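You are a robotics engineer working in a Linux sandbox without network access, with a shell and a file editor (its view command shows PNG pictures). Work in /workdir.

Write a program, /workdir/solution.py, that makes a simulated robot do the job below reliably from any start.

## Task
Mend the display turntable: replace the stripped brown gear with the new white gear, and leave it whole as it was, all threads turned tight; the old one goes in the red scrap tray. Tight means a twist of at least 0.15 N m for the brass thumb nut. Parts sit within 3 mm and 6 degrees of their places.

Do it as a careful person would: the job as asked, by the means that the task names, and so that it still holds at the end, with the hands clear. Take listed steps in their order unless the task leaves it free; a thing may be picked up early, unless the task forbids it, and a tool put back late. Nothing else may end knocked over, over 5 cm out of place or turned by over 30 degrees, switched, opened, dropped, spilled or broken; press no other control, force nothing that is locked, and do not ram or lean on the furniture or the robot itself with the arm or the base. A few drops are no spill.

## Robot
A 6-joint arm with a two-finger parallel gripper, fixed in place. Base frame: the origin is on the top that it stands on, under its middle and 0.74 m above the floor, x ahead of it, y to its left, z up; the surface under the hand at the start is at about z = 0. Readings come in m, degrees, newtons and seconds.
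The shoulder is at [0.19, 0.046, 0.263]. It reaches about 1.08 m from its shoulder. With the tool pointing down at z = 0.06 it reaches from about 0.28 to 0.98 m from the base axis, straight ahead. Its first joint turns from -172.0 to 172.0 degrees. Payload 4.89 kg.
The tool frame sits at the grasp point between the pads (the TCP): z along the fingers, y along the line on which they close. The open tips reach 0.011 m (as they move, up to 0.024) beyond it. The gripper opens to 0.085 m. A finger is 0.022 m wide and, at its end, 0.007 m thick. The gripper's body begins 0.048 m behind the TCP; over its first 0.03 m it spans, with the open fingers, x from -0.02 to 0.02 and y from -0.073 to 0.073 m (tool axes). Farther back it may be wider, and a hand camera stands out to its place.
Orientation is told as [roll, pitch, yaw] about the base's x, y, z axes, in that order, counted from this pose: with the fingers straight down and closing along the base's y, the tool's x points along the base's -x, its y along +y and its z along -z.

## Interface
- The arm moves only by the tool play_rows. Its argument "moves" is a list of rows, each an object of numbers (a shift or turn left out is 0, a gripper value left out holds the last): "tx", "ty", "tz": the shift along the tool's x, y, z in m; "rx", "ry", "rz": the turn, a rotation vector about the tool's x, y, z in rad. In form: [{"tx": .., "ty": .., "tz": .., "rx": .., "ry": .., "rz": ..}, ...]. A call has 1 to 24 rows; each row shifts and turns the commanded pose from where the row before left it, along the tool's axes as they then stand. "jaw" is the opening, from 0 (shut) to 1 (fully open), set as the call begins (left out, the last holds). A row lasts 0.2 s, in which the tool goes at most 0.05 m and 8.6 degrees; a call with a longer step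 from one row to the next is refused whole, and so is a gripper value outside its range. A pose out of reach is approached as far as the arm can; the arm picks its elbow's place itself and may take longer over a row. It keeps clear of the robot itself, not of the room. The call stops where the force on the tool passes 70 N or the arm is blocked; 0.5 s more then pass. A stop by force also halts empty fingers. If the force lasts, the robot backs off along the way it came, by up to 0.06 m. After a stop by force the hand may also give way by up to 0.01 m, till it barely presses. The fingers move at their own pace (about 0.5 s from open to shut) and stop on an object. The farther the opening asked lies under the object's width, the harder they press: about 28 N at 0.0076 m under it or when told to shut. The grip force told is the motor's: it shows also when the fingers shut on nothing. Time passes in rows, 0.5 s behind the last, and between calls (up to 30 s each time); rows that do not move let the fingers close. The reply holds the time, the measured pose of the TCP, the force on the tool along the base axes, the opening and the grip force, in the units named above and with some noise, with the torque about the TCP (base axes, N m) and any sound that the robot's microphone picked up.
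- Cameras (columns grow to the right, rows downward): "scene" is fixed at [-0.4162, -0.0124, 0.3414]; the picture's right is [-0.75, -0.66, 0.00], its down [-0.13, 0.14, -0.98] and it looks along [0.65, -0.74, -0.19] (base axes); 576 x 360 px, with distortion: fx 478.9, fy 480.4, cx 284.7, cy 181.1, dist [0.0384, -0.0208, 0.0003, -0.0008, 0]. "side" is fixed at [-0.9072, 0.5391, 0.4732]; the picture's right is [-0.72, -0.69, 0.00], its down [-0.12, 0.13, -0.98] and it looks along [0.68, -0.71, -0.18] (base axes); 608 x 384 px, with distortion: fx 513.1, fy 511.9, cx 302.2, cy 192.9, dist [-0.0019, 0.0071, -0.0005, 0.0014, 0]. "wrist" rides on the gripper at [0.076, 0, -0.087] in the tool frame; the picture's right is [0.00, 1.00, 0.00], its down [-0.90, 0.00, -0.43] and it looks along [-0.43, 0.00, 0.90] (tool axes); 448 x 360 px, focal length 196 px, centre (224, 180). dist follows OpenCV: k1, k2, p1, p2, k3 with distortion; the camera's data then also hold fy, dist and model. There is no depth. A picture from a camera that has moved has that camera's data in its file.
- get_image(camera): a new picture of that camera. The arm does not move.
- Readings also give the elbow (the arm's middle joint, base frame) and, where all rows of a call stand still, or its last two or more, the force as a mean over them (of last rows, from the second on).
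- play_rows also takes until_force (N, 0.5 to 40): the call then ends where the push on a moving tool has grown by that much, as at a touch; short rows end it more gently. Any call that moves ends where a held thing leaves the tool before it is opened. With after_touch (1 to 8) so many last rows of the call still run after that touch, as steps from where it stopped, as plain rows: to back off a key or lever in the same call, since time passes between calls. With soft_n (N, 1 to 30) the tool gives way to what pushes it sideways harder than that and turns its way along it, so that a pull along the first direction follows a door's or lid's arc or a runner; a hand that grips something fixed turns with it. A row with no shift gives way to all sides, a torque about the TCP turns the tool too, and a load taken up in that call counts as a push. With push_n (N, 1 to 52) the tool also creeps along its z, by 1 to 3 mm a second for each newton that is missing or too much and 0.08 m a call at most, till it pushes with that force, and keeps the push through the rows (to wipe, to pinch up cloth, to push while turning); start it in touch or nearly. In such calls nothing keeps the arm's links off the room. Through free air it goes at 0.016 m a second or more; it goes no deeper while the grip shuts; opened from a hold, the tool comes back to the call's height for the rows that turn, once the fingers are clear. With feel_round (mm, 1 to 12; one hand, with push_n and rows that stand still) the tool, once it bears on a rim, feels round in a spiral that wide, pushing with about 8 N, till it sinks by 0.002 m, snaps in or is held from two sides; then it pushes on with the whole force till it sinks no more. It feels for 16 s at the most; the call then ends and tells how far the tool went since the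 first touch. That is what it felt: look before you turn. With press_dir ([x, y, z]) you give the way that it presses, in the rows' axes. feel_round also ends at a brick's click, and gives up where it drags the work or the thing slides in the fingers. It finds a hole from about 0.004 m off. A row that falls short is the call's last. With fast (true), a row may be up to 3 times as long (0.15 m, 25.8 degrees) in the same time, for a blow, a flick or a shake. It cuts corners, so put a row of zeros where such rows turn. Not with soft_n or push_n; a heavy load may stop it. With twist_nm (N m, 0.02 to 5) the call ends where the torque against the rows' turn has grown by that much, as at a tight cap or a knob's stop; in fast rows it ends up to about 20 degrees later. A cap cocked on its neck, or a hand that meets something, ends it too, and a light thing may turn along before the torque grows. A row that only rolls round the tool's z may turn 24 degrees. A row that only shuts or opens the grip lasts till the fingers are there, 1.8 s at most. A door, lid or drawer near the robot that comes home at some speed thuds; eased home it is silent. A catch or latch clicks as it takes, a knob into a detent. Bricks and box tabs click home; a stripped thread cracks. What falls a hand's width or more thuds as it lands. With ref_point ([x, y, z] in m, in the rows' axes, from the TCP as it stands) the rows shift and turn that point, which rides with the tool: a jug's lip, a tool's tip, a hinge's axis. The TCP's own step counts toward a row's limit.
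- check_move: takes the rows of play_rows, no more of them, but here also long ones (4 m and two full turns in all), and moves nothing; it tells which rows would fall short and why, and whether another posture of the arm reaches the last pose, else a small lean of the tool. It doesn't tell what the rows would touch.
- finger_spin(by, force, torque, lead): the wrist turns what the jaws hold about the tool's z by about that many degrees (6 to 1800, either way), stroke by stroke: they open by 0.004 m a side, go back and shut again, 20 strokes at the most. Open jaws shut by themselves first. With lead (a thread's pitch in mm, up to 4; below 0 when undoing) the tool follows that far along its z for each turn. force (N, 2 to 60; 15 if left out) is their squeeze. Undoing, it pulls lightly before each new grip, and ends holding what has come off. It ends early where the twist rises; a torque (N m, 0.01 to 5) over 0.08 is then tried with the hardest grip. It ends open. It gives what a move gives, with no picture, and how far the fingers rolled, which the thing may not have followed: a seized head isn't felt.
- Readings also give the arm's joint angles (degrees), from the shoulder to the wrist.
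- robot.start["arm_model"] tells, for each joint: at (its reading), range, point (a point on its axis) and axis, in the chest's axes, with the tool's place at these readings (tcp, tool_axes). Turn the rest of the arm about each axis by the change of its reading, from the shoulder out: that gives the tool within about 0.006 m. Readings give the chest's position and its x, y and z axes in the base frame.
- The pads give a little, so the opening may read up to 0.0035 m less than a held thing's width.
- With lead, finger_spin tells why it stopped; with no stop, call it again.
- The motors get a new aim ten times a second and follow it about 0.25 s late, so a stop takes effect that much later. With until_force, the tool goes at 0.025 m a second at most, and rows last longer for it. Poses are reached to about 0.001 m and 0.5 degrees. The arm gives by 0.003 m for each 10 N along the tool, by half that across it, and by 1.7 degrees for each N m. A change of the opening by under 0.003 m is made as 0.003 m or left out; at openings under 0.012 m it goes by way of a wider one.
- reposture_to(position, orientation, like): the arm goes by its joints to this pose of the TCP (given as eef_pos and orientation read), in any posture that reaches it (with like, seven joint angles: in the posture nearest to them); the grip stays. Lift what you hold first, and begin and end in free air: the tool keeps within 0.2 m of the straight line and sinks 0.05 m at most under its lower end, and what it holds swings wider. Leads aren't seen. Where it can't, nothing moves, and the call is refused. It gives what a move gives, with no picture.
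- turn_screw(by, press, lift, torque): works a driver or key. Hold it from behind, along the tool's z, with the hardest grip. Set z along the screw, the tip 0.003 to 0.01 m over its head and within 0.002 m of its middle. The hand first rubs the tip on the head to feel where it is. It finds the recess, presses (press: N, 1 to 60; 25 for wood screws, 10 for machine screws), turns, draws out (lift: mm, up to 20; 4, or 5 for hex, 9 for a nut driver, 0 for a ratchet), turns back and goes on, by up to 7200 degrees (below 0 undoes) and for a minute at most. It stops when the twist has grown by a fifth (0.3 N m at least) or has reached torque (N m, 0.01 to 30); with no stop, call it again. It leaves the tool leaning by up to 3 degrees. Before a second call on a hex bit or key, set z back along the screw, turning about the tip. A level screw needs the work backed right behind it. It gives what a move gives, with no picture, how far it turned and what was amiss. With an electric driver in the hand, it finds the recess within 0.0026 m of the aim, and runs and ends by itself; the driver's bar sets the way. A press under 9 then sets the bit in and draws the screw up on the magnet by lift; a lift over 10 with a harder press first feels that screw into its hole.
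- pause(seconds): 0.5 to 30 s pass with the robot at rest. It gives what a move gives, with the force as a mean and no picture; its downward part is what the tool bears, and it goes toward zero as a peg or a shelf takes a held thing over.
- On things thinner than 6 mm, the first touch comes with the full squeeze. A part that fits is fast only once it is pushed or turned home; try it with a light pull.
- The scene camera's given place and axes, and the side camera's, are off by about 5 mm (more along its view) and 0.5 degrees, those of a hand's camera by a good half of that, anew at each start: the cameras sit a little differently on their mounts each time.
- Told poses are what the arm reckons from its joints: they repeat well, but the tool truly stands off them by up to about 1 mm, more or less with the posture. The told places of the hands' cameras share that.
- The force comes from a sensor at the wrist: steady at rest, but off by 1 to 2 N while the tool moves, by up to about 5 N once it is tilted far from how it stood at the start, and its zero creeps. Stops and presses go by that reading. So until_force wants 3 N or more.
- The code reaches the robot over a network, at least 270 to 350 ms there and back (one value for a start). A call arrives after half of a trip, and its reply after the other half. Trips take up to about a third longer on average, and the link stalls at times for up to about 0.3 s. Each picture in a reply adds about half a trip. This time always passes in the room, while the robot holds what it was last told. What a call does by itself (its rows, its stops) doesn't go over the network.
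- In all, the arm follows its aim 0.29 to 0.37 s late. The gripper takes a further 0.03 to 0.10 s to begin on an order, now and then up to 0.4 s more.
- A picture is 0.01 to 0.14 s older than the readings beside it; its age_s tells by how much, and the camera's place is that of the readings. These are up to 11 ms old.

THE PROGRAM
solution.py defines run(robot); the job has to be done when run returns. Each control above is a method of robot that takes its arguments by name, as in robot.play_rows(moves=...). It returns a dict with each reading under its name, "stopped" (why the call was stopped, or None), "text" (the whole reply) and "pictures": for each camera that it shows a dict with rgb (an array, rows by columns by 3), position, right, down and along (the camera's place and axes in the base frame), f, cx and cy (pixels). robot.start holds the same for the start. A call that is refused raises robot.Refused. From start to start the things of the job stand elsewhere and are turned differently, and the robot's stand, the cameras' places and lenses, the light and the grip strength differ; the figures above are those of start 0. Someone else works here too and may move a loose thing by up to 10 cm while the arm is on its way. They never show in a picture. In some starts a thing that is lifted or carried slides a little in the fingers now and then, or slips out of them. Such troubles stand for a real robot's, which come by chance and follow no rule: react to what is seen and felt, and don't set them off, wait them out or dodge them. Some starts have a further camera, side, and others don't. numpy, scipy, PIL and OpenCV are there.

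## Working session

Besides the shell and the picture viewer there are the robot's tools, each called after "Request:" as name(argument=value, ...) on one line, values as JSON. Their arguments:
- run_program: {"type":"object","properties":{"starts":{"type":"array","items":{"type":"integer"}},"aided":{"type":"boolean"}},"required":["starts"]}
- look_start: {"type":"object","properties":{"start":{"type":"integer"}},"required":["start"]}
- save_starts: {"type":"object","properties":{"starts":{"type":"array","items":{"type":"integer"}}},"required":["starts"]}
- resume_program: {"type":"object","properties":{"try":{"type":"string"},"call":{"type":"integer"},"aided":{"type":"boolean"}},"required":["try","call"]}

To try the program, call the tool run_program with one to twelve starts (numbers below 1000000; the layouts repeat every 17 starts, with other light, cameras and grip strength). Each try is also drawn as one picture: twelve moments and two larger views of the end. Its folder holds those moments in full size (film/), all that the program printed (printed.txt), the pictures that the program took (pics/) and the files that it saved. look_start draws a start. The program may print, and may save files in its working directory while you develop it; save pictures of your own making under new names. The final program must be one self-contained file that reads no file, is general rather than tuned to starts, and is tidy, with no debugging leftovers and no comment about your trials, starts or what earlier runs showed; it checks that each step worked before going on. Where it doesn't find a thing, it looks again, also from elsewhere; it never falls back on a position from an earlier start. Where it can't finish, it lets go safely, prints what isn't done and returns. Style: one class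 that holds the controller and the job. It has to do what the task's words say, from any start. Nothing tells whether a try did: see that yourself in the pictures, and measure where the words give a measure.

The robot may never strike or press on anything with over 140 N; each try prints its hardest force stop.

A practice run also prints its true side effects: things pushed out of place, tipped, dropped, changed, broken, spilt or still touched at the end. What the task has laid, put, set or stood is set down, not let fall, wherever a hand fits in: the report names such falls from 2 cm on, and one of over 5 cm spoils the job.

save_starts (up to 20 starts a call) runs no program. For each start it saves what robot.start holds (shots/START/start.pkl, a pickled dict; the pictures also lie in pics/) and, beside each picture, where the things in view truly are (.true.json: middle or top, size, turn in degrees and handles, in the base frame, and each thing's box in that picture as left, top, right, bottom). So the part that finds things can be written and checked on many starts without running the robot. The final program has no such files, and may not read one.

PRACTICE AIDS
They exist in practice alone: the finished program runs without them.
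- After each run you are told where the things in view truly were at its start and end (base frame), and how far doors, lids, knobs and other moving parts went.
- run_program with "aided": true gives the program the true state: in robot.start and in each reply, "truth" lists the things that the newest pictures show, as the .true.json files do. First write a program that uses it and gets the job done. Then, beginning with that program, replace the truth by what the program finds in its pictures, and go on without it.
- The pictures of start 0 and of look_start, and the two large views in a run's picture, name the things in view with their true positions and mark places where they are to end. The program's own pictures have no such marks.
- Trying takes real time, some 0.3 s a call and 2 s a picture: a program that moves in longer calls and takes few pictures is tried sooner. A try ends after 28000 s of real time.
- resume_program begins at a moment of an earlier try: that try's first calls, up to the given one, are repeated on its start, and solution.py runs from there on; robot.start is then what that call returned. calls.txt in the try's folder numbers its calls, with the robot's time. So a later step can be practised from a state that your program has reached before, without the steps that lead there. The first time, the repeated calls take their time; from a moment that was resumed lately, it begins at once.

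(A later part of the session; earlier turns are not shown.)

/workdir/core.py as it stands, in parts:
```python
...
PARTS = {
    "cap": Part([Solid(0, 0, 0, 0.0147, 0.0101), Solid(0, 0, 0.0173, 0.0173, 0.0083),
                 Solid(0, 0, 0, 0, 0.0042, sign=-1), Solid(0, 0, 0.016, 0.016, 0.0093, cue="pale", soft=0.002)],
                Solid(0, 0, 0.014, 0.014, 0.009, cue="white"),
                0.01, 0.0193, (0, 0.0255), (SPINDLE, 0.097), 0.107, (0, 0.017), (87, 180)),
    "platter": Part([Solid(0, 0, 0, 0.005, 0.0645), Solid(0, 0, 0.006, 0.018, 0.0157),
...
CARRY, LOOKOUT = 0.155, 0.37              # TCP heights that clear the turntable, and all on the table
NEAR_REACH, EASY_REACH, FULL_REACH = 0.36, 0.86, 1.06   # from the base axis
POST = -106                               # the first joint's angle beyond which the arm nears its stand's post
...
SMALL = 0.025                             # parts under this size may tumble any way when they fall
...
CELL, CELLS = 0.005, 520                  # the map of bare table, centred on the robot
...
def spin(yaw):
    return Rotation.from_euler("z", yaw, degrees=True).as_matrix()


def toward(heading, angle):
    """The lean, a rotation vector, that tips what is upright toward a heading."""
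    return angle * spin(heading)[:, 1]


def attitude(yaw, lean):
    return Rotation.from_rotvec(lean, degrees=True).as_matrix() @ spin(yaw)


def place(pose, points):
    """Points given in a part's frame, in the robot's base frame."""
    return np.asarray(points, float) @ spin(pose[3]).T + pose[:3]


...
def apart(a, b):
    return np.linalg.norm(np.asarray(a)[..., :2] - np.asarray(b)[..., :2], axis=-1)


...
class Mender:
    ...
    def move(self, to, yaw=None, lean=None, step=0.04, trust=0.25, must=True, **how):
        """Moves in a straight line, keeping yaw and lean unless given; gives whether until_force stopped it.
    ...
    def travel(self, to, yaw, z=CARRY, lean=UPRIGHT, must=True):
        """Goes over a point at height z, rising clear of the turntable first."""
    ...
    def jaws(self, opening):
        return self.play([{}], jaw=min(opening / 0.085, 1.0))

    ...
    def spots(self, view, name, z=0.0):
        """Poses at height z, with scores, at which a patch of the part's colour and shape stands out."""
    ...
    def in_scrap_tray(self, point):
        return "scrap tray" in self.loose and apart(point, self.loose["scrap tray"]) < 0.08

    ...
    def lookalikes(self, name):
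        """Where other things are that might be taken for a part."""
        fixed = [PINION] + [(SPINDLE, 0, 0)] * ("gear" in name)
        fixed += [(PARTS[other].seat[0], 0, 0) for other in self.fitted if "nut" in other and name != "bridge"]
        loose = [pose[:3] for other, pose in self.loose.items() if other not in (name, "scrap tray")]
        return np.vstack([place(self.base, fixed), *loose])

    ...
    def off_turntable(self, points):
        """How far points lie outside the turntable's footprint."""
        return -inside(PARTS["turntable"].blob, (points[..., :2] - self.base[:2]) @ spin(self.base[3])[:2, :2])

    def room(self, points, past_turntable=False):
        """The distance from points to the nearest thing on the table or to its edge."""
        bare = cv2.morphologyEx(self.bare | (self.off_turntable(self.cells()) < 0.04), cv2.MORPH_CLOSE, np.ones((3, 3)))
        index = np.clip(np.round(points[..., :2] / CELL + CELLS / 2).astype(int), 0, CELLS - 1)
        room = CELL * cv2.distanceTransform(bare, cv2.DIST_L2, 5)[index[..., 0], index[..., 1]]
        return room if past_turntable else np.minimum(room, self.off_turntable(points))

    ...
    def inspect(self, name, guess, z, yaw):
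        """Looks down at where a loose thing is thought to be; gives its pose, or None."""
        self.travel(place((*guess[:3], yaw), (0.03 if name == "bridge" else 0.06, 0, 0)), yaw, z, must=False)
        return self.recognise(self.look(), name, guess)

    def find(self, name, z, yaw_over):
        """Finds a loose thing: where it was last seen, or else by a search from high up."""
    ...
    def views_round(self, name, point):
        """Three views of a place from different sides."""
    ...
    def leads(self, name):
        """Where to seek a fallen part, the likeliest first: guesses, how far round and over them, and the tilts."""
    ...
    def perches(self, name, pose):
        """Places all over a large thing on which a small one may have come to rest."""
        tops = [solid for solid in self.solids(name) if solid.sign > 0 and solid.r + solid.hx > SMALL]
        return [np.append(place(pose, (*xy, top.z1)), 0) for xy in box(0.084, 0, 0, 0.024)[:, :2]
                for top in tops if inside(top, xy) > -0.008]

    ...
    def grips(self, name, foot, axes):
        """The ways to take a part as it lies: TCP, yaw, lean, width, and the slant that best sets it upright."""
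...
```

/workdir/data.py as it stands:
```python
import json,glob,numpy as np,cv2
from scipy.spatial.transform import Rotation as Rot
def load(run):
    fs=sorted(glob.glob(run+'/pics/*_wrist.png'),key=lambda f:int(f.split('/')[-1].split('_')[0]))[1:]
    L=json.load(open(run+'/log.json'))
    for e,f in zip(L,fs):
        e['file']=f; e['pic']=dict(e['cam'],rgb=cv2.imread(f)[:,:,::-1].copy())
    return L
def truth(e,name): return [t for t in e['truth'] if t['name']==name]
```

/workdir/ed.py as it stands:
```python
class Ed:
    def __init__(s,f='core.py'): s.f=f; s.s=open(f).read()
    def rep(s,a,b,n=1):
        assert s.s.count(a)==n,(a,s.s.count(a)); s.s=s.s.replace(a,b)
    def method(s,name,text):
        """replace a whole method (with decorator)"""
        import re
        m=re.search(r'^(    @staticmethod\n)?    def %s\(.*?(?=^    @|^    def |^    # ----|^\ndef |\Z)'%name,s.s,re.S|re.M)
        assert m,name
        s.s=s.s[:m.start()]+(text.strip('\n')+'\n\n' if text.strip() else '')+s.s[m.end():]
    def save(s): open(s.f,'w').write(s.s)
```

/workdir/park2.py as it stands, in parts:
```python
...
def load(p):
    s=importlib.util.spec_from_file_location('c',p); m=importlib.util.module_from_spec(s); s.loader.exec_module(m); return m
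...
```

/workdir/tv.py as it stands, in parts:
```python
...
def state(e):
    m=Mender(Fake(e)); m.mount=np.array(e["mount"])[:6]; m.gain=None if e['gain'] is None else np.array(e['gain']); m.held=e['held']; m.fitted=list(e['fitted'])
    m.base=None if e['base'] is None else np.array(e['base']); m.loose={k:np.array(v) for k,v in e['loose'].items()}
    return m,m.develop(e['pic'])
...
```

```bash
cd /workdir && grep -c "def strain" core.py && cat > e42.py <<'EOF'
from ed import Ed
e=Ed()
e.method('overhead','''
    def overhead(self, point, z=CARRY):
        """The place at height z from which a point is come at: not too far out, and clear of the post."""
        excess, facing = max(np.hypot(*point[:2]) - EASY_REACH, 0), self.facing(point)
        return spin(max(POST - facing, 0)) @ (np.append(point[:2], z) - excess * spin(facing)[:, 0])
''')
e.rep('''        self.move((*self.overhead(point)[:2], self.aim[2]), yaw, lean, jaw=(width + 0.012) / 0.085)
''','''        self.move(self.overhead(point, self.aim[2]), yaw, lean, jaw=(width + 0.012) / 0.085)
''')
e.rep('''            z = 0.07 if point[2] < 0.003 and self.room(point) > 0.09 else 0.135
        self.jaws(0.085)
        self.travel(point, yaw + 90, z, must=False)
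        for turn, ahead in ((90, 0.01), (0, 0.06), (-90, 0.01)):
            self.move(place((*point[:2], z, yaw + turn), (ahead, 0, 0)), yaw + turn, must=False)
''','''            z = 0.07 if point[2] < 0.003 and self.room(point) > 0.09 and self.strain(point[:2]) < 0 else 0.135
        self.jaws(0.085)
        self.travel(self.overhead(point), yaw + 90, z, must=False)
        for turn, ahead in ((90, 0.01), (0, 0.06), (-90, 0.01)):
            self.move(self.overhead(place((*point[:3], yaw + turn), (ahead, 0, 0)), z), yaw + turn, must=False)
''')
e.rep('''    def recognise(self, view, name, near=None):
''','''    def in_scrap_tray(self, point):
        return "scrap tray" in self.loose and apart(point, self.loose["scrap tray"]) < 0.08

    def recognise(self, view, name, near=None):
''')
e.rep('''            if any(apart(spot, pose) < 0.015 for pose in others):
                continue
''','''            if any(apart(spot, pose) < 0.015 for pose in others) or name != "scrap tray" and self.in_scrap_tray(spot):
                continue
''')
e.rep('''        for name in ("white gear", "scrap tray"):
''','''        for name in ("scrap tray", "white gear"):
''')
e.rep('''        part, last = PARTS[name], self.loose[name]
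        tried = list(self.lookalikes(name))

        def on_table(view, least):
            for spot, score in self.spots(view, name):
                in_tray = "scrap tray" in self.loose and apart(spot, self.loose["scrap tray"]) < 0.08
                if in_tray and part.blob.cue == "red":
                    continue
                fresh = score > least and apart(tried, spot).min() > 0.012 and apart(spot, last) < 0.5
                likely = in_tray or apart(spot, last) < 0.08 or self.room(spot) > CELL
                if fresh and likely and self.off_turntable(spot) > 0:
''','''        part, last, tried = PARTS[name], self.loose[name], []

        def on_table(view, least):
            for spot, score in sorted(self.spots(view, name), key=lambda found: apart(found[0], last) - found[1]):
                if self.in_scrap_tray(spot) and part.blob.cue == "red" or apart(spot, last) > 0.5:
                    continue
                fresh = score > least and apart([*self.lookalikes(name), *tried], spot).min() > 0.012
                likely = self.in_scrap_tray(spot) or apart(spot, last) < 0.08 or self.room(spot) > CELL
                if fresh and likely and self.off_turntable(spot) > 0:
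''')
e.rep('''        if part.size < SMALL and "platter" in self.loose and apart(last, self.loose["platter"]) < 0.2:
            yield self.perches("platter", self.find("platter", CARRY, self.facing)), 0.012, 0.004, part.tilts
''','''        neighbours = [other for other, pose in self.loose.items()
                      if other not in (name, "scrap tray", "brown gear") and apart(pose, last) < 0.2]
        for other in neighbours:   # it may have knocked one aside and taken its place
            if (pose := self.inspect(other, self.loose[other], CARRY, self.facing(self.loose[other]))) is not None:
                self.loose[other] = pose
        if part.size < SMALL and "platter" in neighbours:
            yield self.perches("platter", self.loose["platter"]), 0.012, 0.004, part.tilts
''')
e.save()
EOF
python3 e42.py && awk 'length>120{print FILENAME": "FNR}' core.py; diff tmp/core_030.py core.py
```

```text
1
69c69,71
< EASY_REACH, FULL_REACH = 0.86, 1.06       # from the base axis
---
> NEAR_REACH, EASY_REACH, FULL_REACH = 0.36, 0.86, 1.06   # from the base axis
> POST = -106                               # the first joint's angle beyond which the arm nears its stand's post
> WRIST = 0.3                               # how far the wrist lies behind the TCP
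232,234c234,242
<     def facing(point):
<         """The yaw at which the wrist is in the middle of its range over a point."""
<         return np.degrees(np.arctan2(point[1], point[0]) - np.arcsin(ARM_OFFSET / max(np.hypot(*point[:2]), 0.3)))
---
>     def facing(points):
>         """The first joint's angle over points; it is also the yaw at which the wrist is in the middle of its range."""
>         x, y = np.asarray(points).T[:2]
>         return np.degrees(np.arctan2(y, x) - np.arcsin(ARM_OFFSET / np.maximum(np.hypot(x, y), 0.3)))
> 
>     def strain(self, points):
>         """How far points lie outside the arm's easy reach (negative inside)."""
>         radius = apart(points, (0, 0))
>         return np.max([radius - EASY_REACH, NEAR_REACH - radius, np.radians(POST - self.facing(points)) * radius], 0)
298,301c306,309
<     def overhead(self, point):
<         """The place at carrying height from which a point is come at; for a far one it lies nearer the robot."""
<         excess = max(np.hypot(*point[:2]) - EASY_REACH, 0)
<         return np.append(point[:2], CARRY) - excess * spin(self.facing(point))[:, 0]
---
>     def overhead(self, point, z=CARRY):
>         """The place at height z from which a point is come at: not too far out, and clear of the post."""
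>         excess, facing = max(np.hypot(*point[:2]) - EASY_REACH, 0), self.facing(point)
>         return spin(max(POST - facing, 0)) @ (np.append(point[:2], z) - excess * spin(facing)[:, 0])
310c318
<         if self.reply["joint angles"][0] < -105 and apart(to, self.aim) > 0.15:   # swing clear of the stand's post
---
>         if self.reply["joint angles"][0] < POST + 1 and apart(to, self.aim) > 0.15:   # swing clear of the post
313,314c321,322
<         if z < CARRY:
<             self.move((*to[:2], z), must=must)
---
>         if z < CARRY and self.move((*to[:2], z), step=0.005, must=must, until_force=10):
>             self.level(self.aim[2] + 0.02)
509a518,520
>     def in_scrap_tray(self, point):
>         return "scrap tray" in self.loose and apart(point, self.loose["scrap tray"]) < 0.08
> 
521c532
<             if any(apart(spot, pose) < 0.015 for pose in others):
---
>             if any(apart(spot, pose) < 0.015 for pose in others) or name != "scrap tray" and self.in_scrap_tray(spot):
700,702c711,714
<             for angle in (slant, -BACK) if slant else ():
<                 lacks.append(self.crowding(name, np.c_[grid, np.full(len(grid), 0.022)], yaw, toward(yaw, angle)))
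<             lacks, stretch = np.maximum(lacks, 0), np.maximum(np.hypot(*grid.T) + 0.05 - EASY_REACH, 0)
---
>             for angle, weight in ((slant, 1), (-BACK, 0.3)) if slant else ():   # to set it down, and to take it again
>                 under_hand = np.linspace(grid, grid + WRIST * attitude(yaw, toward(yaw, angle))[:2, 2], 6)
>                 lacks += [weight * (0.085 - self.room(under_hand).min(0)), weight * self.strain(under_hand[-1])]
>             lacks, stretch = np.maximum(lacks, 0), np.maximum(self.strain(grid) + 0.07, 0)
709,710c721
<             if all(self.reaches([(*spot, CARRY), *round_it], yaw, toward(yaw, angle))
<                    for angle in ((slant, -BACK) if slant else (0,))):
---
>             if self.reaches([(*spot, CARRY), *round_it], yaw, toward(yaw, slant)):
721c732
<             self.travel(place(pose, (0 if self.held else -0.03, 0, 0)), yaw)
---
>             self.travel(place(pose, (0 if self.held else -0.03, 0, 0)), yaw, must=False)
753c764
<             z = 0.07 if point[2] < 0.003 and self.room(point) > 0.09 else 0.135
---
>             z = 0.07 if point[2] < 0.003 and self.room(point) > 0.09 and self.strain(point[:2]) < 0 else 0.135
755c766
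<         self.travel(point, yaw + 90, z, must=False)
---
>         self.travel(self.overhead(point), yaw + 90, z, must=False)
757c768
<             self.move(place((*point[:2], z, yaw + turn), (ahead, 0, 0)), yaw + turn, must=False)
---
>             self.move(self.overhead(place((*point[:3], yaw + turn), (ahead, 0, 0)), z), yaw + turn, must=False)
763,764c774
<         part, last = PARTS[name], self.loose[name]
<         tried = list(self.lookalikes(name))
---
>         part, last, tried = PARTS[name], self.loose[name], []
767,769c777,778
<             for spot, score in self.spots(view, name):
<                 in_tray = "scrap tray" in self.loose and apart(spot, self.loose["scrap tray"]) < 0.08
<                 if in_tray and part.blob.cue == "red":
---
>             for spot, score in sorted(self.spots(view, name), key=lambda found: apart(found[0], last) - found[1]):
>                 if self.in_scrap_tray(spot) and part.blob.cue == "red" or apart(spot, last) > 0.5:
771,772c780,781
<                 fresh = score > least and apart(tried, spot).min() > 0.012 and apart(spot, last) < 0.5
<                 likely = in_tray or apart(spot, last) < 0.08 or self.room(spot) > CELL
---
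>                 fresh = score > least and apart([*self.lookalikes(name), *tried], spot).min() > 0.012
>                 likely = self.in_scrap_tray(spot) or apart(spot, last) < 0.08 or self.room(spot) > CELL
790,791c799,805
<         if part.size < SMALL and "platter" in self.loose and apart(last, self.loose["platter"]) < 0.2:
<             yield self.perches("platter", self.find("platter", CARRY, self.facing)), 0.012, 0.004, part.tilts
---
>         neighbours = [other for other, pose in self.loose.items()
>                       if other not in (name, "scrap tray", "brown gear") and apart(pose, last) < 0.2]
>         for other in neighbours:   # it may have knocked one aside and taken its place
>             if (pose := self.inspect(other, self.loose[other], CARRY, self.facing(self.loose[other]))) is not None:
>                 self.loose[other] = pose
>         if part.size < SMALL and "platter" in neighbours:
>             yield self.perches("platter", self.loose["platter"]), 0.012, 0.004, part.tilts
838c852
<         for name in ("white gear", "scrap tray"):
---
>         for name in ("scrap tray", "white gear"):
891c905
<         self.move((*self.overhead(point)[:2], self.aim[2]), yaw, lean, jaw=(width + 0.012) / 0.085)
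---
>         self.move(self.overhead(point, self.aim[2]), yaw, lean, jaw=(width + 0.012) / 0.085)
931,932c945,946
<         self.move(point + 0.035 * UP, yaw, lean)
<         if not self.feel(floor + 0.012, step=0.003) or self.pos[2] > point[2] + 0.016:
---
>         blocked = self.move(point + 0.035 * UP, yaw, lean, step=0.005, until_force=10)
>         if blocked or not self.feel(floor + 0.012, step=0.003) or self.pos[2] > point[2] + 0.016:
973c987
<         elif part.size < SMALL:
---
>         if part.size < SMALL and not 5 < tilt < 35:
975c989,990
<             yaws = [facing + np.clip(wrap(heading + 180 - facing), -166, 166)] if tilt < 165 else self.yaws(foot, liked)
---
>             across = facing + np.clip(wrap(heading + 180 - facing), -166, 166)
>             yaws = [across] if 5 < tilt < 165 else self.yaws(foot, liked)
992c1007,1008
<             return round((self.crowding(name, *grip[:4]) + 0.1 * repeats - np.linalg.norm(grip[2]) / 1000) / 0.01)
---
>             gain = np.linalg.norm(grip[2]) * np.sign(grip[4]) / 1000   # leaning helps with a part that has to turn
>             return round((self.crowding(name, *grip[:4]) + 0.1 * repeats - gain) / 0.01)
995c1011
<             if self.reaches([self.overhead(point), point + 0.03 * UP, point], yaw, lean):
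---
>             if self.reaches([*np.linspace(self.overhead(point), point + 0.02 * UP, 4), point], yaw, lean):
1020c1036
<                 if self.reaches([foot + 0.025 * UP], self.facing(foot)):
---
>                 if self.reaches(np.linspace(self.overhead(foot), foot + 0.025 * UP, 5), self.facing(foot)):
```

```bash
cd /workdir && cat > t31.py <<'EOF'
from tv import *
L=load('runs/037_start190'); bare=np.uint8(cv2.imread('runs/037_start190/bare.png',0)>0)
def stub(i,looks):
    m,v=state(L[i]); m.bare=bare.copy(); it=iter(looks)
    for f in ('jaws','move','travel'): setattr(m,f,lambda *a,**k:None)
    m.look=lambda: state(L[next(it)])[1]; m.reaches=lambda *a:True
    return m
m=stub(51,[51]); print('cap first lead',next(m.leads('cap'))[0])
m,v=state(L[66]); print('cap from high',m.recognise(v,'cap',m.loose['cap']))
m,v=state(L[67]); print('cap over tray',m.recognise(v,'cap',m.loose['cap']))
m=stub(73,[73,77,78,79,73,73,73,80,81,82]); n=0
try:
    for g in m.leads('near nut'): print('lead',len(g[0]),np.round(g[0][0],3)*1000,'cap at',m.loose['cap'][:2]*1000)
except RuntimeError as e: print('ran out of pictures')
m=stub(73,[74,75,76]); print(len(m.views_round('near nut',np.array([0.334,-0.634,0,0]))))
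for name in ('near nut','cap','white gear','platter','bridge'):
    for tilt in (0,12,45,90,132,180):
        g=list(m.grips(name,np.array([0.3,-0.6,0.005]),attitude(0,toward(30,tilt)))); print(name,tilt,len(g),sorted({round(float(x[4])) for x in g}),end='; ')
    print()
EOF
python3 t31.py; python3 -m pyflakes core.py 2>/dev/null; python3 -m py_compile core.py && echo compiled
```

```text
cap first lead [array([ 0.12, -0.89,  0.  ,  0.  ])]
cap from high [ 0.12 -0.89  0.    0.  ]
cap over tray [ 0.12 -0.89  0.    0.  ]
lead 1 [ 357. -554.    0.    0.] cap at [ 335. -640.]
lead 1 [ 334. -633.    0.    0.] cap at [ 355.49 -554.04]
lead 1 [ 302. -934.    0.    0.] cap at [ 355.49 -554.04]
ran out of pictures
3
near nut 0 80 [-35, -15, 0]; near nut 12 20 [0]; near nut 45 3 [10, 30, 45]; near nut 90 3 [55]; near nut 132 3 [55]; near nut 180 60 [55]; 
cap 0 80 [-35, -15, 0]; cap 12 20 [0]; cap 45 3 [10, 30, 45]; cap 90 3 [55]; cap 132 3 [55]; cap 180 60 [55]; 
white gear 0 80 [-35, -15, 0]; white gear 12 20 [0]; white gear 45 3 [10, 30, 45]; white gear 90 3 [55]; white gear 132 3 [55]; white gear 180 60 [55]; 
platter 0 20 [0]; platter 12 20 [0]; platter 45 0 []; platter 90 0 []; platter 132 0 []; platter 180 0 []; 
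bridge 0 3 [0]; bridge 12 3 [0]; bridge 45 0 []; bridge 90 0 []; bridge 132 0 []; bridge 180 0 []; 
compiled
```

```bash
cd /workdir && cp core.py solution.py && cp core.py tmp/core_038.py
```

```text
(no output)
```

Request:
run_program(starts=[77,78,79,80,81,82,83,84,85,86,87,88])

```text
start 77: the program ran to its end; ended at 1356 s after 563 calls; force stops 0; side effects: none; picture: runs/038_start77/film.png
truly, at the start (base frame, m): turntable base middle [0.257, -0.559, 0.054], turned -76.0 degrees; large blue gear middle [0.253, -0.543, 0.053], turned -76.0 degrees; new white gear middle [0.302, -0.275, 0.014], turned -86.0 degrees; red gear bridge middle [0.257, -0.559, 0.061], turned -76.0 degrees; turntable platter middle [0.253, -0.543, 0.087], turned -76.0 degrees; brass thumb nut middle [0.239, -0.487, 0.066], turned -76.0 degrees; brass thumb nut middle [0.275, -0.631, 0.066], turned -76.0 degrees; white spindle cap middle [0.253, -0.543, 0.106], turned -76.0 degrees; stripped brown gear middle [0.267, -0.592, 0.039], turned -76.0 degrees; red scrap tray top [0.319, -0.791, 0.004], turned -98.0 degrees; blue spares tray middle [0.302, -0.275, 0.006], turned -86.0 degrees; turntable leaflet middle [0.538, -0.522, 0.133], turned -100.0 degrees; blue t-shirt middle [0.287, 0.058, 0.046], its own corners (two of the hem, then the upper outer ends) [[0.293, 0.085, 0.046], [0.195, 0.046, 0.001], [0.272, 0.084, 0.001], [0.353, -0.057, 0.001]], the middle of its top edge [0.277, 0.027, 0.008], 12% lying open
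truly, at the end (base frame, m): turntable base middle [0.256, -0.556, 0.054], turned -76.0 degrees; large blue gear middle [0.252, -0.541, 0.053], turned -76.0 degrees; new white gear middle [0.264, -0.59, 0.039], turned -79.0 degrees; red gear bridge middle [0.255, -0.556, 0.061], turned -76.0 degrees; turntable platter middle [0.252, -0.541, 0.087], turned -76.0 degrees; brass thumb nut middle [0.237, -0.485, 0.066], turned -84.0 degrees; brass thumb nut middle [0.274, -0.628, 0.066], turned -105.0 degrees; white spindle cap middle [0.252, -0.541, 0.107], turned -76.0 degrees; stripped brown gear middle [0.319, -0.79, 0.014], turned -21.0 degrees; red scrap tray top [0.319, -0.791, 0.004], turned -98.0 degrees; red scrap tray middle [0.319, -0.791, 0.011], turned -98.0 degrees; turntable leaflet middle [0.538, -0.522, 0.133], turned -100.0 degrees; yellow duster middle [0.243, -1.026, 0.016], its own corners [[0.289, -0.993, 0.001], [0.353, -1.079, 0.001], [0.149, -0.986, 0.005], [0.131, -0.953, 0.011]], 24% lying open
The far nut bears a twist of 0.24 N m.
The near nut bears a twist of 0.29 N m.
The turntable is mended.

start 78: the program ran to its end; ended at 1314 s after 566 calls; force stops 0; side effects: none; picture: runs/038_start78/film.png
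truly, at the start (base frame, m): turntable base middle [0.15, -0.575, 0.054], turned -69.0 degrees; large blue gear middle [0.144, -0.56, 0.053], turned -69.0 degrees; new white gear middle [0.295, -0.365, 0.014], turned 95.0 degrees; red gear bridge middle [0.15, -0.575, 0.061], turned -69.0 degrees; turntable platter middle [0.144, -0.56, 0.087], turned -69.0 degrees; brass thumb nut middle [0.123, -0.506, 0.066], turned -69.0 degrees; brass thumb nut middle [0.177, -0.644, 0.066], turned -69.0 degrees; white spindle cap middle [0.144, -0.56, 0.106], turned -69.0 degrees; stripped brown gear middle [0.164, -0.607, 0.039], turned -69.0 degrees; red scrap tray top [0.337, -0.857, 0.004], turned -118.0 degrees; blue spares tray middle [0.268, -0.349, 0.006], turned -81.0 degrees; turntable leaflet middle [0.557, -0.596, 0.133], turned -86.0 degrees
truly, at the end (base frame, m): turntable base middle [0.149, -0.578, 0.054], turned -69.0 degrees; large blue gear middle [0.144, -0.563, 0.053], turned -69.0 degrees; new white gear middle [0.162, -0.61, 0.039], turned -129.0 degrees; red gear bridge middle [0.149, -0.578, 0.061], turned -69.0 degrees; turntable platter middle [0.144, -0.563, 0.087], turned -69.0 degrees; brass thumb nut middle [0.123, -0.509, 0.066], turned -64.0 degrees; brass thumb nut middle [0.176, -0.647, 0.066], turned -65.0 degrees; white spindle cap middle [0.144, -0.563, 0.106], turned -100.0 degrees; stripped brown gear middle [0.335, -0.858, 0.014], turned -20.0 degrees; red scrap tray top [0.337, -0.857, 0.004], turned -118.0 degrees; red scrap tray middle [0.337, -0.857, 0.011], turned -118.0 degrees; turntable leaflet middle [0.557, -0.596, 0.133], turned -86.0 degrees; yellow duster middle [0.243, -1.176, 0.016], its own corners [[0.288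, -1.143, 0.001], [0.353, -1.23, 0.001], [0.149, -1.136, 0.005], [0.131, -1.103, 0.011]], 24% lying open
The far nut bears a twist of 0.24 N m.
The near nut bears a twist of 0.23 N m.
The turntable is mended.

start 79: the program ran to its end; ended at 1381 s after 574 calls; force stops 0; side effects: none; picture: runs/038_start79/film.png
truly, at the start (base frame, m): turntable base middle [0.308, -0.476, 0.054], turned -82.0 degrees; large blue gear middle [0.306, -0.46, 0.053], turned -82.0 degrees; new white gear middle [0.301, -0.21, 0.014], turned -56.0 degrees; red gear bridge middle [0.308, -0.476, 0.061], turned -82.0 degrees; turntable platter middle [0.306, -0.46, 0.087], turned -82.0 degrees; brass thumb nut middle [0.297, -0.403, 0.066], turned -82.0 degrees; brass thumb nut middle [0.319, -0.549, 0.066], turned -82.0 degrees; white spindle cap middle [0.306, -0.46, 0.106], turned -82.0 degrees; stripped brown gear middle [0.315, -0.51, 0.039], turned -82.0 degrees; red scrap tray top [0.278, -0.752, 0.004], turned -105.0 degrees; red scrap tray middle [0.278, -0.752, 0.011], turned -105.0 degrees; turntable leaflet middle [0.526, -0.456, 0.133], turned -88.0 degrees
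truly, at the end (base frame, m): turntable base middle [0.309, -0.472, 0.054], turned -82.0 degrees; large blue gear middle [0.307, -0.456, 0.053], turned -81.0 degrees; new white gear middle [0.314, -0.506, 0.039], turned -164.0 degrees; red gear bridge middle [0.309, -0.472, 0.061], turned -82.0 degrees; turntable platter middle [0.307, -0.457, 0.087], turned -82.0 degrees; brass thumb nut middle [0.299, -0.399, 0.066], turned -97.0 degrees; brass thumb nut middle [0.32, -0.545, 0.066], turned -104.0 degrees; white spindle cap middle [0.307, -0.456, 0.106], turned -82.0 degrees; stripped brown gear middle [0.281, -0.752, 0.014], turned -98.0 degrees; red scrap tray top [0.278, -0.752, 0.004], turned -105.0 degrees; red scrap tray middle [0.278, -0.752, 0.011], turned -105.0 degrees; yellow duster middle [0.243, -1.026, 0.016], its own corners [[0.289, -0.993, 0.001], [0.353, -1.079, 0.001], [0.149, -0.986, 0.005], [0.131, -0.953, 0.011]], 24% lying open; turntable leaflet middle [0.526, -0.456, 0.133], turned -88.0 degrees
The far nut bears a twist of 0.23 N m.
The near nut bears a twist of 0.27 N m.
The turntable is mended.

start 80: the program ran to its end; ended at 1610 s after 676 calls; force stops 0; side effects: none; picture: runs/038_start80/film.png
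truly, at the start (base frame, m): turntable base middle [0.331, -0.676, 0.054], turned -61.0 degrees; large blue gear middle [0.323, -0.662, 0.053], turned -61.0 degrees; new white gear middle [0.298, -0.373, 0.014], turned -111.0 degrees; red gear bridge middle [0.331, -0.676, 0.061], turned -61.0 degrees; turntable platter middle [0.323, -0.662, 0.087], turned -61.0 degrees; brass thumb nut middle [0.295, -0.611, 0.066], turned -61.0 degrees; brass thumb nut middle [0.367, -0.74, 0.066], turned -61.0 degrees; white spindle cap middle [0.323, -0.662, 0.106], turned -61.0 degrees; stripped brown gear middle [0.349, -0.705, 0.039], turned -61.0 degrees; red scrap tray top [0.279, -0.921, 0.004], turned -91.0 degrees; blue spares tray middle [0.329, -0.384, 0.006], turned -64.0 degrees; turntable leaflet middle [0.571, -0.686, 0.133], turned -90.0 degrees
truly, at the end (base frame, m): turntable base middle [0.334, -0.671, 0.054], turned -60.0 degrees; large blue gear middle [0.327, -0.657, 0.053], turned -61.0 degrees; new white gear middle [0.351, -0.701, 0.039], turned -18.0 degrees; red gear bridge middle [0.335, -0.671, 0.061], turned -61.0 degrees; turntable platter middle [0.327, -0.657, 0.087], turned -61.0 degrees; brass thumb nut middle [0.371, -0.735, 0.066], turned -70.0 degrees; white spindle cap middle [0.327, -0.657, 0.106], turned -61.0 degrees; stripped brown gear middle [0.278, -0.898, 0.014], turned -84.0 degrees; red scrap tray top [0.279, -0.921, 0.004], turned -91.0 degrees; red scrap tray middle [0.279, -0.921, 0.011], turned -91.0 degrees; turntable leaflet middle [0.571, -0.686, 0.133], turned -90.0 degrees; yellow duster middle [0.243, -1.176, 0.016], its own corners [[0.289, -1.143, 0.001], [0.353, -1.229, 0.001], [0.149, -1.136, 0.005], [0.131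, -1.103, 0.011]], 24% lying open
Trouble: the fingers missed the white gear.
Trouble: the fingers missed the white gear.
Trouble: the white gear slipped out of the fingers.
The far nut bears a twist of 0.22 N m.
The near nut bears a twist of 0.22 N m.
The turntable is mended.

start 81: the program ran to its end; ended at 1352 s after 565 calls; force stops 0; side effects: none; picture: runs/038_start81/film.png
truly, at the start (base frame, m): turntable base middle [0.652, 0.206, 0.054], turned 42.0 degrees; large blue gear middle [0.64, 0.195, 0.053], turned 42.0 degrees; new white gear middle [0.351, 0.353, 0.014], turned 142.0 degrees; red gear bridge middle [0.652, 0.206, 0.061], turned 42.0 degrees; turntable platter middle [0.64, 0.195, 0.087], turned 42.0 degrees; brass thumb nut middle [0.597, 0.157, 0.066], turned 42.0 degrees; brass thumb nut middle [0.707, 0.255, 0.066], turned 42.0 degrees; white spindle cap middle [0.64, 0.195, 0.106], turned 42.0 degrees; stripped brown gear middle [0.677, 0.23, 0.039], turned 42.0 degrees; red scrap tray top [0.873, 0.302, 0.004], turned -12.0 degrees; blue spares tray middle [0.342, 0.315, 0.006], turned 27.0 degrees; turntable leaflet middle [0.545, 0.519, 0.133], turned 1.0 degrees; blue t-shirt middle [0.042, 0.287, 0.046], its own corners (two of the hem, then the upper outer ends) [[0.015, 0.293, 0.046], [0.054, 0.195, 0.001], [0.017, 0.272, 0.001], [0.158, 0.353, 0.001]], the middle of its top edge [0.073, 0.277, 0.008], 12% lying open
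truly, at the end (base frame, m): turntable base middle [0.649, 0.207, 0.054], turned 41.0 degrees; large blue gear middle [0.637, 0.197, 0.053], turned 42.0 degrees; new white gear middle [0.675, 0.23, 0.039], turned -122.0 degrees; red gear bridge middle [0.648, 0.208, 0.061], turned 41.0 degrees; turntable platter middle [0.637, 0.196, 0.087], turned 41.0 degrees; brass thumb nut middle [0.593, 0.159, 0.066], turned 47.0 degrees; brass thumb nut middle [0.705, 0.256, 0.066], turned 15.0 degrees; white spindle cap middle [0.637, 0.197, 0.106], turned 41.0 degrees; stripped brown gear middle [0.871, 0.301, 0.014], turned 97.0 degrees; red scrap tray top [0.873, 0.302, 0.004], turned -12.0 degrees; red scrap tray middle [0.873, 0.302, 0.011], turned -12.0 degrees; yellow duster middle [1.126, 0.242, 0.016], its own corners [[1.093, 0.288, 0.001], [1.18, 0.352, 0.001], [1.086, 0.148, 0.005], [1.054, 0.13, 0.011]], 24% lying open; turntable leaflet middle [0.545, 0.519, 0.133], turned 1.0 degrees
The far nut bears a twist of 0.23 N m.
The near nut bears a twist of 0.25 N m.
The turntable is mended.

start 82: the program ran to its end; ended at 1356 s after 600 calls; force stops 0; side effects: none; picture: runs/038_start82/film.png
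truly, at the start (base frame, m): turntable base middle [0.193, -0.631, 0.054], turned -86.0 degrees; large blue gear middle [0.192, -0.615, 0.053], turned -86.0 degrees; new white gear middle [0.357, -0.439, 0.014], turned 122.0 degrees; red gear bridge middle [0.193, -0.631, 0.061], turned -86.0 degrees; turntable platter middle [0.192, -0.615, 0.087], turned -86.0 degrees; brass thumb nut middle [0.189, -0.557, 0.066], turned -86.0 degrees; brass thumb nut middle [0.198, -0.705, 0.066], turned -86.0 degrees; white spindle cap middle [0.192, -0.615, 0.106], turned -86.0 degrees; stripped brown gear middle [0.197, -0.665, 0.039], turned -86.0 degrees; red scrap tray top [0.269, -0.869, 0.004], turned -75.0 degrees; blue spares tray middle [0.339, -0.433, 0.006], turned -96.0 degrees
truly, at the end (base frame, m): turntable base middle [0.191, -0.629, 0.054], turned -87.0 degrees; large blue gear middle [0.19, -0.613, 0.053], turned -86.0 degrees; new white gear middle [0.193, -0.664, 0.039], turned -29.0 degrees; red gear bridge middle [0.191, -0.629, 0.061], turned -87.0 degrees; turntable platter middle [0.19, -0.613, 0.087], turned -86.0 degrees; brass thumb nut middle [0.187, -0.555, 0.066], turned -89.0 degrees; brass thumb nut middle [0.196, -0.703, 0.066], turned -94.0 degrees; white spindle cap middle [0.19, -0.613, 0.106], turned -86.0 degrees; stripped brown gear middle [0.27, -0.868, 0.014], turned -70.0 degrees; red scrap tray top [0.269, -0.869, 0.004], turned -75.0 degrees; red scrap tray middle [0.269, -0.869, 0.011], turned -75.0 degrees; turntable leaflet middle [0.53, -0.586, 0.133], turned -89.0 degrees; yellow duster middle [0.243, -1.176, 0.016], its own corners [[0.289, -1.143, 0.001], [0.353, -1.229, 0.001], [0.149, -1.136, 0.005], [0.131,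 -1.103, 0.011]], 24% lying open
The far nut bears a twist of 0.23 N m.
The near nut bears a twist of 0.29 N m.
Trouble: the fingers missed the platter.
The turntable is mended.

start 83: the program ran to its end; ended at 1480 s after 649 calls; force stops 0; side effects: none; picture: runs/038_start83/film.png
truly, at the start (base frame, m): turntable base middle [0.209, -0.512, 0.054], turned -30.0 degrees; large blue gear middle [0.195, -0.504, 0.053], turned -30.0 degrees; new white gear middle [0.333, -0.217, 0.014], turned 133.0 degrees; red gear bridge middle [0.209, -0.512, 0.061], turned -30.0 degrees; turntable platter middle [0.195, -0.504, 0.087], turned -30.0 degrees; brass thumb nut middle [0.145, -0.474, 0.066], turned -30.0 degrees; brass thumb nut middle [0.273, -0.549, 0.066], turned -30.0 degrees; white spindle cap middle [0.195, -0.504, 0.106], turned -30.0 degrees; stripped brown gear middle [0.239, -0.528, 0.039], turned -30.0 degrees; red scrap tray top [0.27, -0.72, 0.004], turned -94.0 degrees; turntable leaflet middle [0.537, -0.527, 0.133], turned -80.0 degrees; red scrap tray middle [0.27, -0.72, 0.011], turned -94.0 degrees
truly, at the end (base frame, m): turntable base middle [0.21, -0.508, 0.054], turned -31.0 degrees; large blue gear middle [0.196, -0.5, 0.053], turned -30.0 degrees; new white gear middle [0.24, -0.525, 0.039], turned -33.0 degrees; red gear bridge middle [0.21, -0.507, 0.061], turned -31.0 degrees; turntable platter middle [0.196, -0.5, 0.087], turned -31.0 degrees; brass thumb nut middle [0.147, -0.47, 0.066], turned -53.0 degrees; brass thumb nut middle [0.274, -0.545, 0.066], turned -66.0 degrees; white spindle cap middle [0.196, -0.499, 0.106], turned -31.0 degrees; stripped brown gear middle [0.271, -0.718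, 0.014], turned 6.0 degrees; red scrap tray top [0.27, -0.72, 0.004], turned -94.0 degrees; red scrap tray middle [0.27, -0.72, 0.011], turned -94.0 degrees; turntable leaflet middle [0.537, -0.527, 0.133], turned -80.0 degrees; yellow duster middle [0.243, -1.026, 0.016], its own corners [[0.288, -0.993, 0.001], [0.353, -1.08, 0.001], [0.149, -0.986, 0.005], [0.131, -0.953, 0.011]], 24% lying open
Trouble: the fingers missed the white gear.
Trouble: the fingers missed the white gear.
The far nut bears a twist of 0.36 N m.
The near nut bears a twist of 0.25 N m.
The turntable is mended.

start 84: the program ran to its end; ended at 1307 s after 560 calls; force stops 0; side effects: none; picture: runs/038_start84/film.png
truly, at the start (base frame, m): turntable base middle [0.308, -0.521, 0.054], turned -96.0 degrees; large blue gear middle [0.309, -0.505, 0.053], turned -96.0 degrees; new white gear middle [0.273, -0.26, 0.014], turned -126.0 degrees; red gear bridge middle [0.308, -0.521, 0.061], turned -96.0 degrees; turntable platter middle [0.309, -0.505, 0.087], turned -96.0 degrees; brass thumb nut middle [0.315, -0.447, 0.066], turned -96.0 degrees; brass thumb nut middle [0.3, -0.594, 0.066], turned -96.0 degrees; white spindle cap middle [0.309, -0.505, 0.106], turned -96.0 degrees; stripped brown gear middle [0.306, -0.555, 0.039], turned -96.0 degrees; red scrap tray top [0.341, -0.784, 0.004], turned -75.0 degrees; blue spares tray middle [0.295, -0.232, 0.006], turned -82.0 degrees; turntable leaflet middle [0.56, -0.483, 0.133], turned -85.0 degrees
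truly, at the end (base frame, m): turntable base middle [0.306, -0.519, 0.054], turned -96.0 degrees; large blue gear middle [0.308, -0.502, 0.053], turned -96.0 degrees; new white gear middle [0.303, -0.553, 0.039], turned 83.0 degrees; red gear bridge middle [0.306, -0.519, 0.061], turned -96.0 degrees; turntable platter middle [0.307, -0.503, 0.087], turned -95.0 degrees; brass thumb nut middle [0.314, -0.445, 0.066], turned -101.0 degrees; brass thumb nut middle [0.298, -0.592, 0.066], turned -98.0 degrees; white spindle cap middle [0.308, -0.503, 0.106], turned -97.0 degrees; stripped brown gear middle [0.341, -0.784, 0.014], turned -49.0 degrees; red scrap tray top [0.341, -0.784, 0.004], turned -75.0 degrees; red scrap tray middle [0.341, -0.784, 0.011], turned -75.0 degrees; turntable leaflet middle [0.56, -0.483, 0.133], turned -85.0 degrees; yellow duster middle [0.243, -1.026, 0.016], its own corners [[0.288, -0.993, 0.001], [0.353, -1.08, 0.001], [0.149, -0.986, 0.005], [0.131, -0.953, 0.011]], 24% lying open
The far nut bears a twist of 0.29 N m.
The near nut bears a twist of 0.23 N m.
The turntable is mended.

start 85: the program ran to its end; ended at 957 s after 479 calls; force stops 0; side effects: none; picture: runs/038_start85/film.png
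truly, at the start (base frame, m): turntable base middle [0.161, -0.61, 0.054], turned -121.0 degrees; large blue gear middle [0.17, -0.596, 0.053], turned -121.0 degrees; new white gear middle [0.285, -0.42, 0.014], turned -150.0 degrees; red gear bridge middle [0.161, -0.61, 0.061], turned -121.0 degrees; turntable platter middle [0.17, -0.596, 0.087], turned -121.0 degrees; brass thumb nut middle [0.2, -0.546, 0.066], turned -121.0 degrees; brass thumb nut middle [0.123, -0.673, 0.066], turned -121.0 degrees; white spindle cap middle [0.17, -0.596, 0.106], turned -121.0 degrees; stripped brown gear middle [0.145, -0.64, 0.039], turned -121.0 degrees; red scrap tray top [0.311, -0.934, 0.004], turned -76.0 degrees; blue spares tray middle [0.31, -0.39, 0.006], turned -66.0 degrees; turntable leaflet middle [0.545, -0.662, 0.133], turned -85.0 degrees; blue t-shirt middle [0.287, -0.092, 0.046], its own corners (two of the hem, then the upper outer ends) [[0.293, -0.065, 0.046], [0.195, -0.104, 0.001], [0.272, -0.066, 0.001], [0.353, -0.207, 0.001]], the middle of its top edge [0.277, -0.123, 0.008], 12% lying open
truly, at the end (base frame, m): turntable base middle [0.162, -0.608, 0.054], turned -122.0 degrees; large blue gear middle [0.17, -0.595, 0.053], turned -122.0 degrees; new white gear middle [0.017, -0.508, 0.01], turned 180.0 degrees; red gear bridge middle [0.155, -0.864, 0.01], turned -138.0 degrees; turntable platter middle [0.065, -0.79, 0.009], turned -122.0 degrees; brass thumb nut middle [0.29, -0.744, 0.007], turned -121.0 degrees; brass thumb nut middle [0.35, -0.625, 0.007], turned -120.0 degrees; white spindle cap middle [0.319, -0.685, 0.009], turned -121.0 degrees; stripped brown gear middle [0.31, -0.908, 0.014], turned 7.0 degrees; red scrap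 tray top [0.311, -0.934, 0.004], turned -76.0 degrees; blue spares tray middle [0.31, -0.39, 0.006], turned -66.0 degrees
Trouble: the white gear is not down in its seat.
Trouble: the fingers missed the white gear.
Trouble: the arm did not get to [ 0.018 -0.508  0.054]: it fell short.
Trouble: the arm did not get to [ 0.018 -0.509  0.054]: it fell short.
Trouble: the arm did not get to [ 0.018 -0.508  0.054]: it fell short.
Not done: put the white gear on; put the bridge on; put the far nut on; put the near nut on; put the platter on; put the cap on; see that the brown gear is in the scrap tray.

start 86: the program ran to its end; ended at 1342 s after 567 calls; force stops 0; side effects: none; picture: runs/038_start86/film.png
truly, at the start (base frame, m): turntable base middle [0.287, -0.618, 0.054], turned -132.0 degrees; large blue gear middle [0.297, -0.606, 0.053], turned -132.0 degrees; new white gear middle [0.311, -0.338, 0.014], turned -178.0 degrees; red gear bridge middle [0.287, -0.618, 0.061], turned -132.0 degrees; turntable platter middle [0.297, -0.606, 0.087], turned -132.0 degrees; brass thumb nut middle [0.336, -0.563, 0.066], turned -132.0 degrees; brass thumb nut middle [0.237, -0.673, 0.066], turned -132.0 degrees; white spindle cap middle [0.297, -0.606, 0.106], turned -132.0 degrees; stripped brown gear middle [0.265, -0.645, 0.039], turned -132.0 degrees; red scrap tray top [0.27, -0.87, 0.004], turned -85.0 degrees
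truly, at the end (base frame, m): turntable base middle [0.286, -0.615, 0.054], turned -132.0 degrees; large blue gear middle [0.296, -0.603, 0.053], turned -132.0 degrees; new white gear middle [0.263, -0.641, 0.039], turned 168.0 degrees; red gear bridge middle [0.285, -0.615, 0.061], turned -132.0 degrees; turntable platter middle [0.297, -0.603, 0.087], turned -131.0 degrees; brass thumb nut middle [0.335, -0.559, 0.066], turned -143.0 degrees; brass thumb nut middle [0.237, -0.67, 0.066], turned -143.0 degrees; white spindle cap middle [0.296, -0.603, 0.106], turned -131.0 degrees; stripped brown gear middle [0.272, -0.87, 0.014], turned -85.0 degrees; red scrap tray top [0.27, -0.87, 0.004], turned -85.0 degrees; red scrap tray middle [0.27, -0.87, 0.011], turned -85.0 degrees; turntable leaflet middle [0.521, -0.68, 0.133], turned -91.0 degrees; yellow duster middle [0.243, -1.176, 0.016], its own corners [[0.289, -1.143, 0.001], [0.353, -1.229, 0.001], [0.149, -1.136, 0.005], [0.131, -1.103, 0.011]], 24% lying open
The far nut bears a twist of 0.24 N m.
The near nut bears a twist of 0.22 N m.
The turntable is mended.

start 87: the program ran to its end; ended at 1612 s after 679 calls; force stops 0; side effects: none; picture: runs/038_start87/film.png
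truly, at the start (base frame, m): turntable base middle [0.294, -0.69, 0.054], turned -49.0 degrees; large blue gear middle [0.283, -0.677, 0.053], turned -49.0 degrees; new white gear middle [0.303, -0.389, 0.014], turned -37.0 degrees; red gear bridge middle [0.294, -0.69, 0.061], turned -49.0 degrees; turntable platter middle [0.283, -0.677, 0.087], turned -49.0 degrees; brass thumb nut middle [0.245, -0.634, 0.066], turned -49.0 degrees; brass thumb nut middle [0.342, -0.745, 0.066], turned -49.0 degrees; white spindle cap middle [0.283, -0.677, 0.106], turned -49.0 degrees; stripped brown gear middle [0.317, -0.715, 0.039], turned -49.0 degrees; red scrap tray top [0.343, -0.909, 0.004], turned -100.0 degrees; blue spares tray middle [0.331, -0.381, 0.006], turned -122.0 degrees; blue t-shirt middle [0.287, -0.092, 0.046], its own corners (two of the hem, then the upper outer ends) [[0.293, -0.065, 0.046], [0.195, -0.104, 0.001], [0.272, -0.067, 0.001], [0.353, -0.208, 0.001]], the middle of its top edge [0.277, -0.123, 0.008], 12% lying open; turntable leaflet middle [0.535, -0.662, 0.133], turned -90.0 degrees
truly, at the end (base frame, m): turntable base middle [0.289, -0.685, 0.054], turned -47.0 degrees; large blue gear middle [0.279, -0.674, 0.053], turned -47.0 degrees; new white gear middle [0.313, -0.71, 0.039], turned -89.0 degrees; red gear bridge middle [0.289, -0.684, 0.061], turned -47.0 degrees; turntable platter middle [0.278, -0.673, 0.087], turned -49.0 degrees; brass thumb nut middle [0.239, -0.631, 0.066], turned 107.0 degrees; brass thumb nut middle [0.34, -0.739, 0.066], turned -68.0 degrees; white spindle cap middle [0.278, -0.673, 0.106], turned -48.0 degrees; stripped brown gear middle [0.34, -0.886, 0.014], turned -95.0 degrees; red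 scrap tray top [0.343, -0.909, 0.004], turned -100.0 degrees; red scrap tray middle [0.343, -0.909, 0.011], turned -100.0 degrees; turntable leaflet middle [0.535, -0.662, 0.133], turned -90.0 degrees; yellow duster middle [0.243, -1.176, 0.016], its own corners [[0.288, -1.143, 0.001], [0.353, -1.23, 0.001], [0.149, -1.136, 0.005], [0.131, -1.103, 0.011]], 24% lying open
Trouble: the near nut slipped out of the fingers.
Trouble: the fingers missed the near nut.
Trouble: the fingers missed the near nut.
The far nut bears a twist of 0.30 N m.
The near nut bears a twist of 0.29 N m.
The turntable is mended.

start 88: the program ran to its end; ended at 1346 s after 584 calls; force stops 0; side effects: none; picture: runs/038_start88/film.png
truly, at the start (base frame, m): turntable base middle [0.164, -0.613, 0.054], turned -104.0 degrees; large blue gear middle [0.167, -0.597, 0.053], turned -104.0 degrees; new white gear middle [0.292, -0.392, 0.014], turned -102.0 degrees; red gear bridge middle [0.164, -0.613, 0.061], turned -104.0 degrees; turntable platter middle [0.167, -0.597, 0.087], turned -104.0 degrees; brass thumb nut middle [0.146, -0.685, 0.066], turned -104.0 degrees; white spindle cap middle [0.167, -0.597, 0.106], turned -104.0 degrees; stripped brown gear middle [0.157, -0.647, 0.039], turned -104.0 degrees; red scrap tray top [0.271, -0.904, 0.004], turned -103.0 degrees
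truly, at the end (base frame, m): turntable base middle [0.165, -0.609, 0.054], turned -104.0 degrees; large blue gear middle [0.168, -0.594, 0.053], turned -105.0 degrees; new white gear middle [0.156, -0.643, 0.039], turned 120.0 degrees; red gear bridge middle [0.165, -0.608, 0.061], turned -104.0 degrees; turntable platter middle [0.168, -0.593, 0.087], turned -104.0 degrees; brass thumb nut middle [0.147, -0.681, 0.066], turned -115.0 degrees; white spindle cap middle [0.168, -0.594, 0.106], turned -104.0 degrees; stripped brown gear middle [0.274, -0.901, 0.014], turned -10.0 degrees; red scrap tray top [0.271, -0.904, 0.004], turned -103.0 degrees; red scrap tray middle [0.271, -0.904, 0.011], turned -103.0 degrees; turntable leaflet middle [0.531, -0.638, 0.133], turned -101.0 degrees; yellow duster middle [0.243, -1.176, 0.016], its own corners [[0.289, -1.143, 0.001], [0.353, -1.229, 0.001], [0.149, -1.136, 0.005], [0.131, -1.103, 0.011]], 24% lying open
The far nut bears a twist of 0.24 N m.
The near nut bears a twist of 0.22 N m.
The turntable is mended.
```

```bash
cd /workdir; ls runs/038_start80 runs/038_start80/film; cat rp.py; cat t26.py; head -c 1500 runs/038_start85/calls.txt
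```

```text
runs/038_start80:
calls.txt
film
film.png
pics
printed.txt
solution.py

runs/038_start80/film:
00_0s.png
01_53s.png
02_103s.png
03_151s.png
04_244s.png
05_380s.png
06_583s.png
07_757s.png
08_934s.png
09_1094s.png
10_1354s.png
11_1610s.png
from tv import *
import glob,json
def pics(run):
    out=[]
    for f in sorted(glob.glob(f'runs/{run}/pics/*_wrist.png'),key=lambda f:int(f.split('/')[-1].split('_')[0]))[1:]:
        c=json.load(open(f[:-4]+'.json')); c['rgb']=cv2.imread(f)[:,:,::-1].copy(); c['n']=int(f.split('/')[-1].split('_')[0]); out.append(c)
    return out
def mender():
    return Mender(Fake(dict(p=[0.3,0,0.3],o=[0,0,0],w=0.0,j=[0]*7)))
def view(m,c,opening=0.0):
    A=np.array([c['right'],c['down'],c['along']]).T; B=np.array([(0,1,0),(-0.9012,0,-0.4335),(-0.4335,0,0.9012)]).T
    m.axes=A@B.T; m.pos=np.array(c['position'])-m.axes@(0.076,0,-0.087); m.opening=opening
    return m.develop(c)
from rp import *
import sys
run=sys.argv[1]; P=pics(run); T={int(l.split()[0]):l.split()[1] for l in open(f'runs/{run}/calls.txt')}
m=mender()
for c in P:
    if c['n']<int(sys.argv[2]): continue
    A=np.array([c['right'],c['down'],c['along']]).T; B=np.array([(0,1,0),(-0.9012,0,-0.4335),(-0.4335,0,0.9012)]).T
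    ax=A@B.T; pos=np.array(c['position'])-ax@(0.076,0,-0.087); e=Rotation.from_matrix(ax@DOWN).as_euler('xyz',degrees=True)
    print(c['n'],T.get(c['n']-1),np.array2string(pos,precision=3),e.round(0))
1 1.4 s play_rows
2 2.8 s play_rows
3 5.0 s play_rows
4 5.3 s check_move
5 6.4 s play_rows
6 6.7 s get_image
7 8.7 s play_rows
8 9.0 s get_image
9 12.6 s play_rows
10 12.9 s get_image
11 16.5 s play_rows
12 16.8 s get_image
13 18.7 s play_rows
14 20.5 s play_rows
15 20.8 s get_image
16 22.7 s play_rows
17 23.0 s get_image
18 26.9 s play_rows
19 27.2 s get_image
20 31.1 s play_rows
21 31.4 s get_image
22 34.8 s play_rows
23 38.8 s play_rows
24 39.1 s get_image
25 40.9 s play_rows
26 42.4 s play_rows
27 44.6 s play_rows
28 46.0 s play_rows
29 48.1 s play_rows
30 49.3 s play_rows
31 49.7 s check_move
32 51.6 s play_rows
33 52.0 s get_image
34 53.3 s play_rows
35 58.1 s play_rows
36 61.8 s play_rows
37 63.2 s play_rows
38 64.6 s play_rows
39 65.0 s check_move
40 66.5 s play_rows
41 68.9 s play_rows
42 69.2 s get_image
43 71.3 s play_rows
44 71.6 s get_image
45 73.0 s play_rows
46 75.2 s play_rows
47 77.1 s play_rows
48 79.2 s play_rows
49 82.5 s play_rows
50 83.7 s play_rows
51 85.9 s play_rows
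52 90.4 s play_rows
53 94.2 s play_rows
54 95.5 s play_rows
55 96.9 s play_rows
56 98.5 s play_rows
57 100.8 s play_rows
58 101.1 s get_image
59 102.7 s play_rows
60 105.9 s play_rows
61 108.1 s play_rows
62 109.4 s play_rows
63 111.8 s play_rows
64 113.3 s play_rows
65 116.2 s play_rows
66 119.6 s play_rows
67 121.0 s play_rows
68 123.9 s play_rows
69 127.3 s play_rows
70 128.7 s play_rows
71 131.7 s play_rows
72 135.1 s play_rows
73 136.4 s play_rows
74 139.4 s play_rows
75 142.8 s play_
```

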